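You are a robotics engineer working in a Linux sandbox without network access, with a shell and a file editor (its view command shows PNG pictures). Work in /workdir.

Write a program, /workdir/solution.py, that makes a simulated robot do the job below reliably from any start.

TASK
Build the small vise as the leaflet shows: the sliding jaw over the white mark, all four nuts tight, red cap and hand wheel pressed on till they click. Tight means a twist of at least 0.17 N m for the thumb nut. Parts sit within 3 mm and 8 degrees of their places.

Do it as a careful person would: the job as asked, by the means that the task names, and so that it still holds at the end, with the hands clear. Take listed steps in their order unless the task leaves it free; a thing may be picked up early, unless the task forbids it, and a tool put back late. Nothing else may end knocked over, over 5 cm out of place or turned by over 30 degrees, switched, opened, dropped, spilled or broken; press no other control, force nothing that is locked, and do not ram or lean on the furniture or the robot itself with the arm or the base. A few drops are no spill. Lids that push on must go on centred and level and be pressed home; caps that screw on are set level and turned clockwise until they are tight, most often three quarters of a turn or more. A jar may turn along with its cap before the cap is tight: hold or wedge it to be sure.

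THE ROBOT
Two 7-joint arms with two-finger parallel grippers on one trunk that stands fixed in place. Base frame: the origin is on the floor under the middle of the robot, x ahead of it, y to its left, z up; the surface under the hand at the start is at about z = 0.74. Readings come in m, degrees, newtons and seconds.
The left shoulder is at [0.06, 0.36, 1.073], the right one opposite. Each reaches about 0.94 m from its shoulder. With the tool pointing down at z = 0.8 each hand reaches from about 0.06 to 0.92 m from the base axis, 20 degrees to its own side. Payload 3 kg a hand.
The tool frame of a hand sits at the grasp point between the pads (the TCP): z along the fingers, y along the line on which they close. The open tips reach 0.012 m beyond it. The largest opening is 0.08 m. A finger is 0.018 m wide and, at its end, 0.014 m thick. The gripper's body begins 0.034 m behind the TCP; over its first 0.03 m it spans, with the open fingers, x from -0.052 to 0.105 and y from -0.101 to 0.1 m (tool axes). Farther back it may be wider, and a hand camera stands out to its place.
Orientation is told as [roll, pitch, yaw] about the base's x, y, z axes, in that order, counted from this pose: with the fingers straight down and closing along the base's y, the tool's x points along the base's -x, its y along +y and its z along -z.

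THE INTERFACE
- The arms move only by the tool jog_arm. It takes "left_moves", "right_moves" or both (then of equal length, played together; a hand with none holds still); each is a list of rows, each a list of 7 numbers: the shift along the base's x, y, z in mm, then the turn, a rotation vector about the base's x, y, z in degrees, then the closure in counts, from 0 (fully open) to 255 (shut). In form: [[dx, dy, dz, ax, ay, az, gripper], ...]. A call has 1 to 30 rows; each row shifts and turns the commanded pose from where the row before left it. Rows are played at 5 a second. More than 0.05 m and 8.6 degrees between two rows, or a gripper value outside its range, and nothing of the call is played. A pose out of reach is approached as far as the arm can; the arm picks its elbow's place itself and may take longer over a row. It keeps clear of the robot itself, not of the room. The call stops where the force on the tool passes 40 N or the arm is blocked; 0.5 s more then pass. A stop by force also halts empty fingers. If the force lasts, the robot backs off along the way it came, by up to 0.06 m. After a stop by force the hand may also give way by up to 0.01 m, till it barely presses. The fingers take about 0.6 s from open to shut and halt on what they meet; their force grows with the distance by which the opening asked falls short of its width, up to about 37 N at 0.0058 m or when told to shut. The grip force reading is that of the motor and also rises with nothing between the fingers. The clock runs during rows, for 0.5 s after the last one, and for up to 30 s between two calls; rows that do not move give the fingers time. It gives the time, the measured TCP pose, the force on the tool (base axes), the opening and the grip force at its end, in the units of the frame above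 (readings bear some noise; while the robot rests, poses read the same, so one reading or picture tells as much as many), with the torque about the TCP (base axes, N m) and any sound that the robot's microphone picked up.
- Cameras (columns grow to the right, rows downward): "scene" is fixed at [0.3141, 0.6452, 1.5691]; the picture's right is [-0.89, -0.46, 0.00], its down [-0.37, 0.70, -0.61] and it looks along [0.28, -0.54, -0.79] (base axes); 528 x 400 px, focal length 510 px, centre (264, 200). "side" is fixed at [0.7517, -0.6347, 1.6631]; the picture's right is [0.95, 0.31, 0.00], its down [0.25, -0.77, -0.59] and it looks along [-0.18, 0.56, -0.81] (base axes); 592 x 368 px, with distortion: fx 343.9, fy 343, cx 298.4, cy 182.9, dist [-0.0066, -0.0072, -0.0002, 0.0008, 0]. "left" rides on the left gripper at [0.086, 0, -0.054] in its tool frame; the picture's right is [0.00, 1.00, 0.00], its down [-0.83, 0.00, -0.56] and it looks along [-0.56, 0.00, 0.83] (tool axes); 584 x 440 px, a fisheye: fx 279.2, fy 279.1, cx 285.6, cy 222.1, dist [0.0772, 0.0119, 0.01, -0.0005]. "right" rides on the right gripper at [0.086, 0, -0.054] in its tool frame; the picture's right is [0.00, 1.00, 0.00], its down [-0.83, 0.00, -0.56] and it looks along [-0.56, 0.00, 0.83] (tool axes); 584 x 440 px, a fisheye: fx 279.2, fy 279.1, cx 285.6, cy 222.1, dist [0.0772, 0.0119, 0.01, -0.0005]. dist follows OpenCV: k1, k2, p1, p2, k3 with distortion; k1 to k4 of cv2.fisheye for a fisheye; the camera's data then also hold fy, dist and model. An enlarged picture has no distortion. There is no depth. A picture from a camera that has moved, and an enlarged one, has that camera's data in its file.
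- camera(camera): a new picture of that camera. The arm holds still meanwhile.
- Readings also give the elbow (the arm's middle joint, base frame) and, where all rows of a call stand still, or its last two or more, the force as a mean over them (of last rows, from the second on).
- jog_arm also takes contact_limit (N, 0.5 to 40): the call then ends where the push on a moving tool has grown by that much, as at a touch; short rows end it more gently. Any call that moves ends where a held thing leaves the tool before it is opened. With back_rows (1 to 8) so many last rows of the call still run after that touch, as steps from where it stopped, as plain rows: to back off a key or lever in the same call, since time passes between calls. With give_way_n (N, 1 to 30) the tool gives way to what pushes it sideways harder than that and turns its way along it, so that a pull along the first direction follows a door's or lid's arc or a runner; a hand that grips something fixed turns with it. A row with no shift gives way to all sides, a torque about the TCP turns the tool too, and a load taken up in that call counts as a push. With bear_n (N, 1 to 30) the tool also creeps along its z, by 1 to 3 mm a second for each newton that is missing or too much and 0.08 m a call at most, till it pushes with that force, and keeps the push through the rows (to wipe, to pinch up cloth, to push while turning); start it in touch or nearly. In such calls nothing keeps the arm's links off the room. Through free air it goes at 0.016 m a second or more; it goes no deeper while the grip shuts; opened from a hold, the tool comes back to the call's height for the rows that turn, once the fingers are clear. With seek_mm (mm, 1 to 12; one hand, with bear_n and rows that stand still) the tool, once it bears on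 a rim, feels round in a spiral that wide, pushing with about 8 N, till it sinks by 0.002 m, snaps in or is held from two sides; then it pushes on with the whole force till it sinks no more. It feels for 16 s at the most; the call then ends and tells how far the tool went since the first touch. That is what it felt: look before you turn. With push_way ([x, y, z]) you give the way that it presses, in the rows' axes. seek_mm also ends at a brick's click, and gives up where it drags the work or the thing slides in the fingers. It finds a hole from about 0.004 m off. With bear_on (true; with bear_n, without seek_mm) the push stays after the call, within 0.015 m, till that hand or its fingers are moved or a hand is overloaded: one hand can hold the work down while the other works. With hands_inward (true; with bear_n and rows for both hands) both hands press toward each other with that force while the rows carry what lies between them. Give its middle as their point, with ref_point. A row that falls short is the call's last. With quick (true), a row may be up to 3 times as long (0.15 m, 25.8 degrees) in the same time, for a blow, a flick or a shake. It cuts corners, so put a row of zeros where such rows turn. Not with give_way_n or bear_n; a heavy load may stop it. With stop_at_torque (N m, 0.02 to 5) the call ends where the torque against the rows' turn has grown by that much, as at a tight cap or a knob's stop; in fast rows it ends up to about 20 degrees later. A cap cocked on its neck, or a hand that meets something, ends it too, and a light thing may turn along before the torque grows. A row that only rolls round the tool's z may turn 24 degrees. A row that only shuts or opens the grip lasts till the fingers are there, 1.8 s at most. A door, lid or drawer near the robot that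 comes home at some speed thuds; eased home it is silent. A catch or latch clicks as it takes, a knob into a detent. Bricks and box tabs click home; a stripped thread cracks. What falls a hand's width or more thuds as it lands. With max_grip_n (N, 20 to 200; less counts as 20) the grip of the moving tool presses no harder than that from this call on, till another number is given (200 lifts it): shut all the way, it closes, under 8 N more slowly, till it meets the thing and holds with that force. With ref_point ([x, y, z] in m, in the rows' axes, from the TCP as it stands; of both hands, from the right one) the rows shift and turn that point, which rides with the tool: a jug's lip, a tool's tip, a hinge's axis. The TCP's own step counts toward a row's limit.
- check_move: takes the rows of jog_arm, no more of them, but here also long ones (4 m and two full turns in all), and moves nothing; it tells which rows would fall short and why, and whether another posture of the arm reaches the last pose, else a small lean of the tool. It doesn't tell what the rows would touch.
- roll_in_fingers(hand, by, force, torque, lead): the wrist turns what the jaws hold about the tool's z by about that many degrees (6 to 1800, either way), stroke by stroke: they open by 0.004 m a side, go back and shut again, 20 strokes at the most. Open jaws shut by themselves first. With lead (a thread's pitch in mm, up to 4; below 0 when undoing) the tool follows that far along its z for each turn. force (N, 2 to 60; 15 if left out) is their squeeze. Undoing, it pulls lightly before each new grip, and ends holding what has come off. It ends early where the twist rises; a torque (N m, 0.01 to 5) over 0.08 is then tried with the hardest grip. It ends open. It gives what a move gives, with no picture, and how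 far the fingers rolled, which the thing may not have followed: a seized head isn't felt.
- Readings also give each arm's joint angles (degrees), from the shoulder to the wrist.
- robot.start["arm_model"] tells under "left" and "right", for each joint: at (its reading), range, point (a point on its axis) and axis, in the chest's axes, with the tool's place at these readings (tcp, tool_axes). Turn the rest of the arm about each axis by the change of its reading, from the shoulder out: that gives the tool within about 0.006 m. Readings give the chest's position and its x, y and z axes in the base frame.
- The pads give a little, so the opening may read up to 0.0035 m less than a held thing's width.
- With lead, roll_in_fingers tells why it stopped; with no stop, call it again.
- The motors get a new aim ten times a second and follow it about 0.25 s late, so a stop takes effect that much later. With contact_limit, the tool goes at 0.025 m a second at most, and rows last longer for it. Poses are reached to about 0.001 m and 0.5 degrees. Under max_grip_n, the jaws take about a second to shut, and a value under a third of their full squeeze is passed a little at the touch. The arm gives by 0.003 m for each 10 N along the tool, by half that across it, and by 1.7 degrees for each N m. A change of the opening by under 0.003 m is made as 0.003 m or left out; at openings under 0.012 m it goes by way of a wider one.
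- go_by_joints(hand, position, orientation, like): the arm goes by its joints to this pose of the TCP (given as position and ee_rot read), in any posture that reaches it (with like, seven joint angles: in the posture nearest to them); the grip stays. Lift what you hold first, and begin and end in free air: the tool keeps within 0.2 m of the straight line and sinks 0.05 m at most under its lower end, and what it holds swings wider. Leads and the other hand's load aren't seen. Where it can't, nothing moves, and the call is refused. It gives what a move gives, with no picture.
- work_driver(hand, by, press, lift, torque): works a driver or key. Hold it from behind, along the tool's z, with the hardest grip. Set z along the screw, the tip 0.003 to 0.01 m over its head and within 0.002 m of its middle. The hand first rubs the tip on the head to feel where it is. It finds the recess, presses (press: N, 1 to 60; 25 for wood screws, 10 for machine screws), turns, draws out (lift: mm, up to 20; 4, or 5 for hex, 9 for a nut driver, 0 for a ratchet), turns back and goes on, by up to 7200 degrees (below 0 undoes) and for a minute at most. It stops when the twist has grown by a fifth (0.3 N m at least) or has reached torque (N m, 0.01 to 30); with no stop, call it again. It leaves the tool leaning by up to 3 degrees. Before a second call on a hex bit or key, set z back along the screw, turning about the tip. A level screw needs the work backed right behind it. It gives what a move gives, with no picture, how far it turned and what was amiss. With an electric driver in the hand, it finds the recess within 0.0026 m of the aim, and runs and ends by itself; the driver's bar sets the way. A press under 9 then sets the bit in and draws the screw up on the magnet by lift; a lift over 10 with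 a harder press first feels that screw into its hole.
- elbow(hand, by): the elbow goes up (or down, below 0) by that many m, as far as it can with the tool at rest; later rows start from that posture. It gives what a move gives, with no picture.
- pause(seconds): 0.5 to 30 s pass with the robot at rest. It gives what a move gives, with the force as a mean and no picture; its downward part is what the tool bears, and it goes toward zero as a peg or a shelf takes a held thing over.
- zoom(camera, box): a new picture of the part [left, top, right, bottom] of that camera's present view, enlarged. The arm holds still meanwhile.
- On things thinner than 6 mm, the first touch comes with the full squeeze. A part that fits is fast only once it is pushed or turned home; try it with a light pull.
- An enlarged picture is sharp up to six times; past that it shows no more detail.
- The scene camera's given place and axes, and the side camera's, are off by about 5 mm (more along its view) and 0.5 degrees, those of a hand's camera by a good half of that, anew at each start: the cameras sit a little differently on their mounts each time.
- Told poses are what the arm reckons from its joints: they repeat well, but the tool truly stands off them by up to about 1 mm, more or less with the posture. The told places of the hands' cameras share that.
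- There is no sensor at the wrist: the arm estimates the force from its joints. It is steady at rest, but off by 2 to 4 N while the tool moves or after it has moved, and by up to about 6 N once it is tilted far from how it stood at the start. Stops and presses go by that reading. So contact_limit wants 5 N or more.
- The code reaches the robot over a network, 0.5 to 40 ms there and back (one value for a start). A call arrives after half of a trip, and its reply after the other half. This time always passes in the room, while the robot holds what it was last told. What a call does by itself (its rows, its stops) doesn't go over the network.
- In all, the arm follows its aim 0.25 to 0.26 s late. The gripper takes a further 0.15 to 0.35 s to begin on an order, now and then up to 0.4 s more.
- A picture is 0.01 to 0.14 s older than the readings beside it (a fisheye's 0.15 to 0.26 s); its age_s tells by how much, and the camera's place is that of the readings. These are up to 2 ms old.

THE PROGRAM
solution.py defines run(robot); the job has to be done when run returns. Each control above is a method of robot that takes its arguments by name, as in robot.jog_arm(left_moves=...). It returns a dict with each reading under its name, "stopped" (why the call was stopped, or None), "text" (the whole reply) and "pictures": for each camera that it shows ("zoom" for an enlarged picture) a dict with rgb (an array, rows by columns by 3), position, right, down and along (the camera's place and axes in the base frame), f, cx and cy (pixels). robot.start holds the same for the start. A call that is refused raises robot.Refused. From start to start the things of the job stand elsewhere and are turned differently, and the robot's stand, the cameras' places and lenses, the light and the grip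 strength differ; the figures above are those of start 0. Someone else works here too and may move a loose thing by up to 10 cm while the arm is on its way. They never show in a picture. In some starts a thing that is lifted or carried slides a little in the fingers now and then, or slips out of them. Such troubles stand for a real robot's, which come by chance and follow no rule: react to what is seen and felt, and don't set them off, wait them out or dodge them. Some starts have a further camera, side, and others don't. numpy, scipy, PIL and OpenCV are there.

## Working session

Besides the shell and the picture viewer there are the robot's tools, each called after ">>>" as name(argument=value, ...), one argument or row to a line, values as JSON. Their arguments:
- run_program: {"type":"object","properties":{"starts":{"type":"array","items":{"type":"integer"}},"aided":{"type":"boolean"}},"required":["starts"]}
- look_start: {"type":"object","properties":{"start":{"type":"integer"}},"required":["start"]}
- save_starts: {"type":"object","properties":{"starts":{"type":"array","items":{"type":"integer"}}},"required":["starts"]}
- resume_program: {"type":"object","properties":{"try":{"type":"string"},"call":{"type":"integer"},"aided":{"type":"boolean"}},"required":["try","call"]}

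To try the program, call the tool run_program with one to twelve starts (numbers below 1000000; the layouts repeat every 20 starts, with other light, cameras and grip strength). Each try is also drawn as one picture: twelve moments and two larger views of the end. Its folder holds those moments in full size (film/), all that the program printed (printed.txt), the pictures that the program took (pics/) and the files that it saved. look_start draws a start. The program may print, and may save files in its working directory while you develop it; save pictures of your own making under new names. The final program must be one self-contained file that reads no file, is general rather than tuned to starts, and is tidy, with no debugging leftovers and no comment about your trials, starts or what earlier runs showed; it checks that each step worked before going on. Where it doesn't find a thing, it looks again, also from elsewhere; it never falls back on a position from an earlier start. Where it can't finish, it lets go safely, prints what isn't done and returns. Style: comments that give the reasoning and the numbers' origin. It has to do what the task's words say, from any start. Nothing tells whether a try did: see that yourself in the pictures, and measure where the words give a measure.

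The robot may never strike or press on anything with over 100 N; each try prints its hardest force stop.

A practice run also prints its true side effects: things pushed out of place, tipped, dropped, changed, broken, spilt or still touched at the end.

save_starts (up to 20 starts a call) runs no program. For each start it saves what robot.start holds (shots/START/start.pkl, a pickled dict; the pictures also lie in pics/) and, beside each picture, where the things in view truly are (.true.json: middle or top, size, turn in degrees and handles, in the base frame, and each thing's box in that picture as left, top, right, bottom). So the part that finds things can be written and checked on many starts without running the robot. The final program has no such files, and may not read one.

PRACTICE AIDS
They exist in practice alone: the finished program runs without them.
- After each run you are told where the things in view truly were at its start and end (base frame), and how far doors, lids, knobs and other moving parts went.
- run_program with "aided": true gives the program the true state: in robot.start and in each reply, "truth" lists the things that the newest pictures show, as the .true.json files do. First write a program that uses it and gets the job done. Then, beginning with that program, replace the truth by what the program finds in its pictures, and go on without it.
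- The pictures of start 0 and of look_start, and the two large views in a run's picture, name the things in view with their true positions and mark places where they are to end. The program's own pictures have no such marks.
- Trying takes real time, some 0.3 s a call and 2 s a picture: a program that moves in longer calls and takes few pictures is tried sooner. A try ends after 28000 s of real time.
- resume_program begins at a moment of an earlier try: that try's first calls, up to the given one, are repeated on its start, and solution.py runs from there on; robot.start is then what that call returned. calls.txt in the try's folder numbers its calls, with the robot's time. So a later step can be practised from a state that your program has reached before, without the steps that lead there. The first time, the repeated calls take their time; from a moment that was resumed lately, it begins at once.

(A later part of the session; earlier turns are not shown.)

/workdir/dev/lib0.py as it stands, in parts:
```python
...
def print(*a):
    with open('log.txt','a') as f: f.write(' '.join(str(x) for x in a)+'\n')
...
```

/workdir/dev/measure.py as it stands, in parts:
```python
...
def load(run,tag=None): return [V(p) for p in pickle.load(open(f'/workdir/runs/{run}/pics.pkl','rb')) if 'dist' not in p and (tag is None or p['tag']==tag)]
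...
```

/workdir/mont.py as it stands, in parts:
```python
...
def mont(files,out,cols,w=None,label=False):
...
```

```bash
cd /workdir && ls -la . dev src runs && cat src/10_geometry.py
```

```text
.:
total 48
drwxr-xr-x  8 agent agent 4096 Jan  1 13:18 .
drwxr-xr-x 22 root  root  4096 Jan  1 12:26 ..
drwxr-xr-x  3 agent agent 4096 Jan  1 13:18 dev
-rw-r--r--  1 agent agent  791 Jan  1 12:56 mont.py
drwxr-xr-x  2 agent agent 4096 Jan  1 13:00 pics
drwxr-xr-x 13 agent agent 4096 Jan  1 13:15 runs
drwxr-xr-x 22 agent agent 4096 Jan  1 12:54 shots
-rw-r--r--  1 agent agent  921 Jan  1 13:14 solution.py
drwxr-xr-x  2 agent agent 4096 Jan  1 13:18 src
drwxr-xr-x  3 agent agent 4096 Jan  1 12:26 start0
-rw-r--r--  1 agent agent  571 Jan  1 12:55 tab.py

dev:
total 32
drwxr-xr-x 3 agent agent 4096 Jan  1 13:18 .
drwxr-xr-x 8 agent agent 4096 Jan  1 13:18 ..
drwxr-xr-x 2 agent agent 4096 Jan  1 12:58 __pycache__
-rw-r--r-- 1 agent agent  159 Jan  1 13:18 head.py
-rw-r--r-- 1 agent agent 2219 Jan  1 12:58 lib0.py
-rw-r--r-- 1 agent agent  803 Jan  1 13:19 m1.py
-rw-r--r-- 1 agent agent 5821 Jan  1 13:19 measure.py

runs:
total 52
drwxr-xr-x 13 agent agent 4096 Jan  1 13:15 .
drwxr-xr-x  8 agent agent 4096 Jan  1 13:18 ..
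drwxr-xr-x  4 agent agent 4096 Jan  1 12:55 002_start0
drwxr-xr-x  4 agent agent 4096 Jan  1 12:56 003_start5
drwxr-xr-x  4 agent agent 4096 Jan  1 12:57 004_start11
drwxr-xr-x  4 agent agent 4096 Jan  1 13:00 005_start11
drwxr-xr-x  4 agent agent 4096 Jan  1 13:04 006_start8
drwxr-xr-x  4 agent agent 4096 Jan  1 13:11 007_start11
drwxr-xr-x  4 agent agent 4096 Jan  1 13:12 008_start11
drwxr-xr-x  4 agent agent 4096 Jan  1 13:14 009_start11
drwxr-xr-x  4 agent agent 4096 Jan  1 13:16 010_start10
drwxr-xr-x  4 agent agent 4096 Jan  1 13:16 010_start12
drwxr-xr-x  4 agent agent 4096 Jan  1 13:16 010_start4

src:
total 16
drwxr-xr-x 2 agent agent 4096 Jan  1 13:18 .
drwxr-xr-x 8 agent agent 4096 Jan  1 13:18 ..
-rw-r--r-- 1 agent agent 7782 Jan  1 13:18 10_geometry.py
# ---------------------------------------------------------------------------------------------
# Geometry. Lengths are in mm, angles in degrees, poses are 4 x 4 matrices.
# ---------------------------------------------------------------------------------------------

X, Y, Z = np.eye(3)


def frame(rot=None, at=(0, 0, 0)):
    pose = np.eye(4)
    if rot is not None:
        pose[:3, :3] = rot
    pose[:3, 3] = at
    return pose


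def shift(x=0.0, y=0.0, z=0.0):
    return frame(None, (x, y, z))


def moved(pose, by):
    """The pose shifted along the base's axes."""
    return frame(pose[:3, :3], pose[:3, 3] + by)


def turn(vector):
    return Rotation.from_rotvec(np.asarray(vector, float), degrees=True).as_matrix()


def turn_of(rot):
    return Rotation.from_matrix(rot).as_rotvec(degrees=True)


def unit(v):
    return v / (norm(v, axis=-1, keepdims=True) + 1e-12)


def angle(a, b):
    return float(np.degrees(np.arccos(np.clip(unit(a) @ unit(b), -1, 1))))


def wrap(degrees):
    return (degrees + 180) % 360 - 180


def swing(a, b):
    """The smallest turn that takes direction a to direction b."""
    axis = np.cross(a, b)
    if norm(axis) < 1e-9:
        axis = np.cross(a, X if abs(a[0]) < 0.9 else Y)
    return turn(unit(axis) * angle(a, b))


def heading(v):
    return float(np.degrees(np.arctan2(v[1], v[0])))


def place(pose, points):
    return np.asarray(points, float) @ pose[:3, :3].T + pose[:3, 3]


def unplace(pose, points):
    return (np.asarray(points, float) - pose[:3, 3]) @ pose[:3, :3]


def grid(*axes):
    return np.stack(np.meshgrid(*axes, indexing="ij"), -1).reshape(-1, len(axes))


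def sphere(count):
    """Evenly spread directions (a Fibonacci spiral)."""
    k = np.arange(count) + 0.5
    z, a = 1 - 2 * k / count, k * np.pi * (3 - 5 ** 0.5)
    return np.c_[np.sqrt(1 - z * z) * np.cos(a), np.sqrt(1 - z * z) * np.sin(a), z]


class Shape:
    """A rigid thing: boxes and upright rods for its bulk, lines and rings for what a camera sees."""

    def __init__(self, step=2.0):
        self.step = step                                      # between the points of an edge
        self.boxes, self.rods = np.zeros((0, 2, 3)), np.zeros((0, 5))
        self.points, self.tangents = np.zeros((0, 3)), np.zeros((0, 3))
        self.outlined = []                                    # rods whose flanks show as edges

    def box(self, x, y, z):
        self.boxes = np.r_[self.boxes, [np.sort([x, y, z]).T]]
        return self

    def rod(self, radius, z, at=(0, 0), outline=True):
        self.rods = np.r_[self.rods, [[*at, radius, *z]]]
        if outline:
            self.outlined.append((*at, radius, *z))
        return self

    def _spread(self, length):
        count = max(1, round(length / self.step))
        return (np.arange(count)[:, None] + 0.5) / count

    def line(self, *corners):
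        for a, b in zip(np.array(corners[:-1], float), np.array(corners[1:], float)):
            points = a + self._spread(norm(b - a)) * (b - a)
            self.points = np.r_[self.points, points]
            self.tangents = np.r_[self.tangents, np.tile(unit(b - a), (len(points), 1))]
        return self

    def loop(self, corners, z):
        return self.line(*[(x, y, z) for x, y in list(corners) + [corners[0]]])

    def uprights(self, corners, z):
        for x, y in corners:
            self.line((x, y, z[0]), (x, y, z[1]))
        return self

    def prism(self, corners, z):
        return self.loop(corners, z[0]).loop(corners, z[1]).uprights(corners, z)

    def ring(self, radius, z, at=(0, 0)):
        a = 2 * np.pi * self._spread(max(2 * np.pi * radius, 12 * self.step))
        self.points = np.r_[self.points, np.c_[radius * np.cos(a), radius * np.sin(a), 0 * a] + [*at, z]]
        self.tangents = np.r_[self.tangents, np.c_[-np.sin(a), np.cos(a), 0 * a]]
        return self

    def edges(self, eye):
        """Points and directions of the edges that show from eye (in the shape's own frame)."""
        points, tangents = [self.points], [self.tangents]
        for x, y, radius, z0, z1 in self.outlined:
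            away = eye[:2] - (x, y)
            if norm(away) > 0.25 * norm(eye):                 # seen end-on, a flank is no edge
                z = z0 + self._spread(z1 - z0) * (z1 - z0)
                for side in (-1, 1):
                    a = np.arctan2(away[1], away[0]) + side * np.arccos(min(1, radius / norm(away)))
                    points.append(np.c_[0 * z + x + radius * np.cos(a), 0 * z + y + radius * np.sin(a), z])
                    tangents.append(np.tile(Z, (len(z), 1)))
        points, tangents = np.vstack(points), np.vstack(tangents)
        shown = ~self.hides(points, eye, -0.25)
        shown &= np.abs(np.sum(unit(eye - points) * tangents, 1)) < 0.95
        return points[shown], tangents[shown]

    def hides(self, points, eye, grow):
        """Which points' lines of sight pass through the bulk, grown by so much."""
        ray = eye - points + 1e-9
        hidden = np.zeros(len(points), bool)
        if len(self.boxes):
            a = (self.boxes[:, None, 0] - grow - points) / ray
            b = (self.boxes[:, None, 1] + grow - points) / ray
            first, last = np.minimum(a, b).max(2), np.maximum(a, b).min(2)
            hidden |= (np.maximum(first, 0) < np.minimum(last, 1)).any(0)
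        if len(self.rods):
            off = points[:, :2] - self.rods[:, None, :2]
            qa, qb = np.sum(ray[:, :2] ** 2, 1), np.sum(off * ray[:, :2], 2)
            root = qb ** 2 - qa * (np.sum(off ** 2, 2) - (self.rods[:, 2:3] + grow) ** 2)
            root = np.sqrt(np.maximum(root, 0))
            a = (self.rods[:, 3:4] - grow - points[:, 2]) / ray[:, 2]
            b = (self.rods[:, 4:5] + grow - points[:, 2]) / ray[:, 2]
            first = np.maximum(np.maximum((-qb - root) / qa, np.minimum(a, b)), 0)
            hidden |= (first < np.minimum(np.minimum((-qb + root) / qa, np.maximum(a, b)), 1)).any(0)
        return hidden

    def distance(self, points):
        """Signed distance of points from the bulk."""
        best = np.full(len(points), np.inf)
        for low, high in self.boxes:
            d = np.maximum(low - points, points - high)
            best = np.minimum(best, norm(np.maximum(d, 0), axis=1) + np.minimum(d.max(1), 0))
        for x, y, radius, z0, z1 in self.rods:
            a = np.hypot(points[:, 0] - x, points[:, 1] - y) - radius
            b = np.maximum(z0 - points[:, 2], points[:, 2] - z1)
            best = np.minimum(best, np.hypot(np.maximum(a, 0), np.maximum(b, 0)) + np.minimum(np.maximum(a, b), 0))
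        return best

    def surface(self, step):
        """Points about so far apart all over the bulk's outside."""
        def ticks(a, b):
            return np.linspace(a, b, int(np.ceil((b - a) / step)) + 1)

        points = [grid(*[ticks(a, b) for a, b in box.T]) for box in self.boxes]
        for x, y, radius, z0, z1 in self.rods:
            for r in ticks(0, radius):
                a, z = grid(np.linspace(0, 2 * np.pi, 4 * int(1 + 1.6 * r / step), endpoint=False), ticks(z0, z1)).T
                points.append(np.c_[x + r * np.cos(a), y + r * np.sin(a), z])
        points = np.unique(np.vstack(points).round(3), axis=0)
        return points[self.distance(points) > -0.01]

    @cached_property
    def skin(self):
        return self.surface(2.5 * self.step)

    @cached_property
    def middle(self):
        return (self.skin.min(0) + self.skin.max(0)) / 2

    @cached_property
    def radius(self):
        return norm(self.skin - self.middle, axis=1).max()


def oblong(x, y):
    return [(-x, -y), (x, -y), (x, y), (-x, y)]


def mirrored(half):
    """A closed outline from its half on the +y side."""
    return list(half) + [(x, -y) for x, y in half[::-1]]
```

```bash
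cd /workdir && cat dev/measure.py dev/lib0.py dev/m1.py dev/head.py mont.py
```

```text
import sys,pickle
exec(open('/workdir/dev/head.py').read()); exec(open('/workdir/src/10_geometry.py').read())
from scipy.optimize import least_squares
np.set_printoptions(precision=2,suppress=True,linewidth=200)
sys.path.insert(0,'/workdir'); from mont import mont
class V:
    def __init__(s,p):
        s.p=p; s.rgb=p['rgb']; s.f=p['f']; s.c=np.array([p['cx'],p['cy']])-OFF
        u,_,vt=np.linalg.svd(np.c_[p['right'],p['down'],p['along']])
        s.pose=frame(u@vt,np.array(p['position'])*1000)
        g=cv2.GaussianBlur(s.rgb.astype(np.float32),(0,0),0.8)
        gx=cv2.Sobel(g,-1,1,0)/8; gy=cv2.Sobel(g,-1,0,1)/8
        s.J=np.dstack([(gx*gx).sum(2),(gx*gy).sum(2),(gy*gy).sum(2)])/3
    def proj(s,P,pose=None):
        q=unplace(s.pose if pose is None else pose,P); return q[:,:2]/q[:,2:]*s.f+s.c
OFF=0.5
def search(v,uv,n,r):
    k=np.arange(-int(r)-2,int(r)+3)
    m=(uv[:,None]+n[:,None]*k[None,:,None]).astype(np.float32)
    J=cv2.remap(v.J,m[...,0],m[...,1],cv2.INTER_CUBIC)
    nn=J[...,0]*n[:,:1]**2+2*J[...,1]*n[:,:1]*n[:,1:]+J[...,2]*n[:,1:]**2
    g=np.sqrt(np.maximum(nn,0)); t=np.sqrt(np.maximum(J[...,0]+J[...,2]-nn,0))
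    a,b,c=g[:,:-2],g[:,1:-1],g[:,2:]
    d=k[1:-1]+0.5*(a-c)/np.minimum(a-2*b+c,-1e-6)
    s=np.where((b>a)&(b>=c)&(b>1.5)&(b>2*t[:,1:-1]),np.sqrt(np.minimum(b,25))*np.exp(-0.5*(d/(0.6*r))**2),0)
    i=s.argmax(1); R=np.arange(len(uv))
    return d[R,i],s[R,i]>0.05
def dp(x): return frame(turn(x[3:6]),x[:3])
def bundle(build,par,free,views,T0,hidden=(),sv=(0.5,0.1),ranges=(40,25,12,6,3,2,2),mount=True,out=None,fixT=False,sm=(4,.5),verbose=True):
    """par: dict; free: names; one object pose, one mount per hand, per-view slack"""
    par=dict(par); nv=len(views); hands=sorted({v.p['hand'] for v in views})
    x=np.zeros(6+12+6*nv+len(free))
    def unpack(x):
        T=T0@dp(x[:6]); C=[v.pose@dp(x[6+6*hands.index(v.p['hand']):][:6])@dp(x[18+6*i:][:6]) for i,v in enumerate(views)]
        p=dict(par); 
        for j,k in enumerate(free): p[k]=par[k]+x[18+6*nv+j]
        return T,C,p
    for it,r in enumerate(ranges):
        T,C,p=unpack(x); sh=build(p); obs=[]
        dsh=[]
        for k in free:
            q=dict(p); q[k]+=1e-4; dsh.append(build(q))
        for v,c in zip(views,C):
            eye=unplace(T,c[:3,3]); P,D=sh.edges(eye)
            dP=[]
            for s2 in dsh:
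                P2,_=s2.edges(eye)
                if len(P2)!=len(P):
                    from scipy.spatial import cKDTree
                    dd,ii=cKDTree(P2).query(P); P2=np.where(dd[:,None]<1e-3,P2[ii],P)
                dP.append((P2-P)/1e-4)
            dP=np.array(dP).reshape(len(free),len(P),3)
            uv=v.proj(place(T,P),c); t=unit(v.proj(place(T,P+D*.1),c)-uv); n=np.c_[-t[:,1],t[:,0]]
            d,ok=search(v,uv,n,r); ok&=(uv>5).all(1)&(uv<578).all(1)
            obs.append((P[ok],dP[:,ok],n[ok],(uv+n*d[:,None])[ok]))
        x0=x.copy()
        sp=1e-3 if r>7 else 3
        sig=np.r_[[1e-4 if fixT else 50]*6,np.tile([sm[0] if mount else 1e-4]*3+[sm[1] if mount else 1e-4]*3,2),np.tile([sv[0]]*3+[sv[1]]*3,nv),[sp]*len(free)]
        def res(x):
            T,C,_=unpack(x); e=x[18+6*nv:]-x0[18+6*nv:]
            return np.concatenate([np.sum((v.proj(place(T,P+np.tensordot(e,dP,1)),c)-m)*n,1) for v,c,(P,dP,n,m) in zip(views,C,obs)])
        for k in range(4):
            r0=res(x); Jm=np.array([(res(x+1e-4*e)-r0)/1e-4 for e in np.eye(len(x))]).T
            w=1/(1+(r0/(0.25*r+0.2))**2)/(1+0.3*r)**2
            H=Jm.T@(Jm*w[:,None])+np.diag(sig**-2.); x=x-np.linalg.solve(H,Jm.T@(w*r0)+x/sig**2)
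    T,C,p=unpack(x); sd=np.sqrt(np.diag(inv(H)))
    if verbose:
        print('median px',np.median(abs(res(x))).round(2),'n',len(r0),'pose',T[:3,3],turn_of(T[:3,:3]))
        if mount: print('mount',x[6:12],x[12:18],'view rms',np.sqrt((x[18:18+6*nv].reshape(-1,6)**2).mean(0)))
        print('  '.join(f'{k}={p[k]:.2f}({sd[18+6*nv+j]:.2f})' for j,k in enumerate(free)))
    if out:
        ims=[]; sh=build(p)
        for v,c in zip(views,C):
            im=v.rgb[:,:,::-1].copy(); P,_=sh.edges(unplace(T,c[:3,3]))
            for u in v.proj(place(T,P),c): cv2.circle(im,(int(u[0]*16),int(u[1]*16)),12,(0,0,255),-1,cv2.LINE_AA,4)
            ims.append(im)
        mont(ims,out,min(4,len(ims)),440)
    return T,C,p,x
def load(run,tag=None): return [V(p) for p in pickle.load(open(f'/workdir/runs/{run}/pics.pkl','rb')) if 'dist' not in p and (tag is None or p['tag']==tag)]
def bed(p):
    g=type('P',(),p); s=Shape(2.0)
    s.box((-100,100),(g.ch,42),(0,g.h)).box((-100,100),(-g.ch,-42),(0,g.h)).box((-100,100),(-42,42),(0,g.floor))
    s.box((-100,g.blind),(-42,42),(0,g.h)).box((-100,g.e0),(-42,42),(0,g.seat)).box((g.e1,100),(-42,42),(0,g.seat))
    for k in (-1,1):
        s.box((-100,g.e0),(k*g.sl,k*42),(0,g.h)).box((g.e1,g.p0),(k*g.sl,k*42),(0,g.h)).box((g.p1,100),(k*g.sl,k*42),(0,g.h)).box((g.e1,100),(k*g.pw,k*42),(0,g.h))
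        s.line((-99.8,k*g.way,g.hw),(99.8,k*g.way,g.hw),(99.8,k*g.ww,g.hw),(-99.8,k*g.ww,g.hw),(-99.8,k*g.way,g.hw))
        for x,z in ((g.s0,g.z0),(g.s1,g.z1)):
            s.rod(g.sr,(g.h,z-.6),(x,k*g.sy)).ring(g.tr,z,(x,k*g.sy))
        s.line((g.e0,k*g.ch,g.h),(g.e0,k*g.sl,g.h),(g.blind,k*g.sl,g.h),(g.blind,0,g.h))
        s.line((g.e1,k*g.ch,g.h),(g.e1,k*g.sl,g.h),(g.p0,k*g.sl,g.h),(g.p0,k*g.pw,g.h),(g.p1,k*g.pw,g.h),(g.p1,k*g.sl,g.h),(100,k*g.sl,g.h),(100,k*g.way,g.h)).line((-100,k*g.way,g.h),(-100,0,g.h))
        s.line((g.e0,k*g.ch,g.floor),(g.e1,k*g.ch,g.floor))
    for x in (g.e0,g.e1,100): s.line((x,-g.sl,g.seat),(x,g.sl,g.seat))
    s.loop(oblong(100,g.w),g.z).uprights(oblong(100,g.w),(0,g.h))
    return s
BED=dict(h=40,hw=40.2,ww=41.4,ch=22.3,floor=10,blind=-83.3,e0=-66.5,e1=66.5,seat=28,sl=7,p0=77.6,p1=88.4,pw=11.4,way=23.4,s0=-84,s1=84,z0=79,z1=63,sr=3,tr=2.5,sy=26,w=41.8,z=0)
import numpy as np, cv2, pickle
from scipy.spatial.transform import Rotation as Rot
R0=np.diag([-1.,1,-1])
def rpy(r): return Rot.from_euler('xyz',r,degrees=True).as_matrix()@R0
def Rz(a): return Rot.from_euler('z',a,degrees=True).as_matrix()
CAMP=np.array([0.086,0,-0.054]); ALONG=np.array([-0.5617,0,0.8274])
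_log=[]
def print(*a):
    with open('log.txt','a') as f: f.write(' '.join(str(x) for x in a)+'\n')
class B:
    def __init__(s,robot):
        s.r=robot; s.last=robot.start; s.g={'left':0,'right':0}; s.pics=[]
    def pose(s,h): return np.array(s.last[h+'_position']), rpy(s.last[h+'_ee_rot'])
    def jog(s,h,rows,**k):
        s.last=s.r.jog_arm(**{h+'_moves':[[float(x) for x in r] for r in rows]},**k)
        if s.last['stopped']: print('STOP',s.last['stopped'])
        return s.last
    def go(s,h,p,R=None,g=None,step=40,astep=8,**k):
        p0,R0_=s.pose(h)
        if R is None: R=R0_
        if g is not None: s.g[h]=g
        d=(np.array(p)-p0)*1000; a=np.degrees(Rot.from_matrix(R@R0_.T).as_rotvec())
        n=int(max(1,np.ceil(np.linalg.norm(d)/step),np.ceil(np.linalg.norm(a)/astep)))
        rows=[list(d/n)+list(a/n)+[s.g[h]]]*n
        for i in range(0,n,30): s.jog(h,rows[i:i+30],**k)
        p1,R1=s.pose(h)
        print('go',h,np.round(p,4),'err mm',np.round((p1-p)*1000,1),'deg',np.round(np.degrees(Rot.from_matrix(R1@R.T).as_rotvec()),2),s.last[h+'_joint angles'])
        return s.last
    def view(s,h,target,dist,rot,zoom=(1,),tag=''):
        R=rpy(rot); p=np.array(target)-R@(CAMP+dist*ALONG)
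        s.go(h,p,R)
        for z in zoom: s.shot(h,z,tag)
    def shot(s,h,z=1,tag='',c=(285.6,222.1)):
        if z==1: r=s.r.camera(camera=h); pic=r['pictures'][h]
        else:
            w=hh=584/z/2
            r=s.r.zoom(camera=h,box=[int(c[0]-w),int(c[1]-hh),int(c[0]+w),int(c[1]+hh)]); pic=r['pictures']['zoom']
            print(r['text'],pic['rgb'].shape,{k:v for k,v in pic.items() if k!='rgb'})
        pic=dict(pic); pic['tag']=tag; pic['hand']=h; pic['tcp']=s.pose(h); pic['truth']=r.get('truth'); s.pics.append(pic)
        return pic
    def save(s): pickle.dump(s.pics,open('pics.pkl','wb'))
def things(st,name): return [t for t in st['truth'] if t['name']==name]
exec(open('/workdir/dev/measure.py').read())
vs=load('004_start11')
free=[k for k in BED if k!='z']
T,C,p,x=bundle(bed,BED,free,vs[1:],frame(turn(-25*Z),(505,42,740)),ranges=(30,20,12,8,6,6,4,3,2,2))
for run,t in (('010_start4',(472,-30,-81)),('010_start10',(535,30,-14)),('010_start12',(510,-81,-143))):
  for hand in ('left','right'):
    for mode in (0,1):
        vs=[v for v in load(run,'bed') if v.p['hand']==hand]
        if mode:
            for v in vs: v.pose[:3,3]=v.p['tcp'][0]*1000+v.pose[:3,:3]@np.array([[0,1,0],[-.8274,0,-.5617],[-.5617,0,.8274]])@[86,0,-54]
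        T,C,_,x=bundle(bed,p,[],vs,frame(turn(t[2]*Z),(*t[:2],740)),ranges=(20,12,6,3,2,2),verbose=False)
        print(run,hand,mode,T[:3,3],turn_of(T[:3,:3]),'mount',x[6:12],'slack',np.sqrt((x[18:].reshape(-1,6)**2).mean(0)))
from functools import cached_property, lru_cache
import cv2
import numpy as np
from numpy.linalg import inv, norm
from scipy.spatial.transform import Rotation
import sys, cv2, numpy as np
def mont(files,out,cols,w=None,label=False):
    ims=[cv2.imread(f) if isinstance(f,str) else f for f in files]
    if w: ims=[cv2.resize(i,(w,int(i.shape[0]*w/i.shape[1])),interpolation=cv2.INTER_AREA if w<i.shape[1] else cv2.INTER_CUBIC) for i in ims]
    H=max(i.shape[0] for i in ims); W=max(i.shape[1] for i in ims)
    rows=(len(ims)+cols-1)//cols
    o=np.zeros((rows*H,cols*W,3),np.uint8)
    for k,i in enumerate(ims):
        if label and isinstance(files[k],str):
            i=i.copy(); cv2.putText(i,files[k].split('/')[-1][:-4],(3,14),0,.5,(0,0,255),1)
        o[k//cols*H:k//cols*H+i.shape[0],k%cols*W:k%cols*W+i.shape[1]]=i
    cv2.imwrite(out,o)
if __name__=='__main__':
    mont(sys.argv[4:],sys.argv[1],int(sys.argv[2]),int(sys.argv[3]),True)
```

View /workdir/start0/pics/000_scene.png

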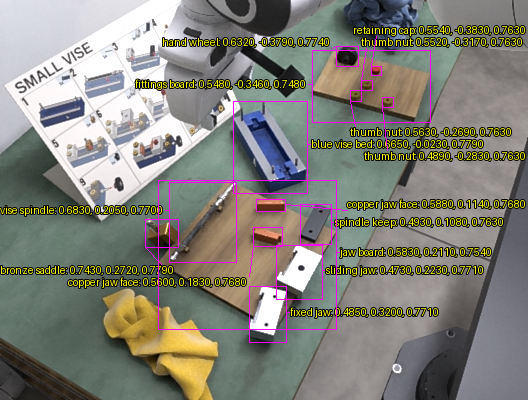

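```bash
cd /workdir && cat > /tmp/a.py <<'E'
exec(open('/workdir/dev/measure.py').read())
for run in ('005_start11','006_start8','004_start11','010_start4'):
    ps=pickle.load(open(f'/workdir/runs/{run}/pics.pkl','rb'))
    from collections import Counter
    print(run,Counter((p['tag'],p['hand'],'dist' in p,round(p['f'])) for p in ps))
ps=pickle.load(open(f'/workdir/runs/005_start11/pics.pkl','rb'))
mont([p['rgb'][:,:,::-1].copy() for p in ps if 'dist' not in p and p['hand']=='left'],'pics/m.png',6,330)
E
python /tmp/a.py; python - <<'E'
import json
for t in json.load(open('/workdir/shots/11/pics/000_scene.true.json')) if True else []:
    print(t)
E
```

```text
005_start11 Counter({('face', 'left', False, 1638): 8, ('wheel', 'right', False, 1638): 5, ('fixed', 'left', False, 1362): 4, ('slide', 'left', False, 1362): 4, ('keep', 'left', False, 1362): 4, ('spindle', 'left', False, 1362): 3, ('saddle', 'left', False, 1638): 3, ('nut', 'right', False, 1638): 2, ('cap', 'right', False, 1638): 2, ('spindle', 'left', False, 481): 1})
006_start8 Counter({('nut', 'right', False, 1638): 4, ('h', 'right', False, 481): 2, ('h', 'right', False, 1077): 2, ('h', 'right', False, 1638): 1, ('h', 'right', False, 1362): 1})
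004_start11 Counter({('', 'left', False, 942): 8, ('', 'left', True, 279): 1, ('', 'left', False, 498): 1, ('', 'left', False, 648): 1})
010_start4 Counter({('bed', 'left', False, 604): 7, ('bed', 'right', False, 604): 7, ('fingers', 'left', False, 360): 1, ('fingerA', 'left', False, 737): 1, ('fingerB', 'left', False, 734): 1, ('fingers2', 'left', False, 674): 1, ('fingers', 'right', False, 360): 1, ('fingerA', 'right', False, 737): 1, ('fingerB', 'right', False, 734): 1, ('fingers2', 'right', False, 674): 1})
time_s
things
```

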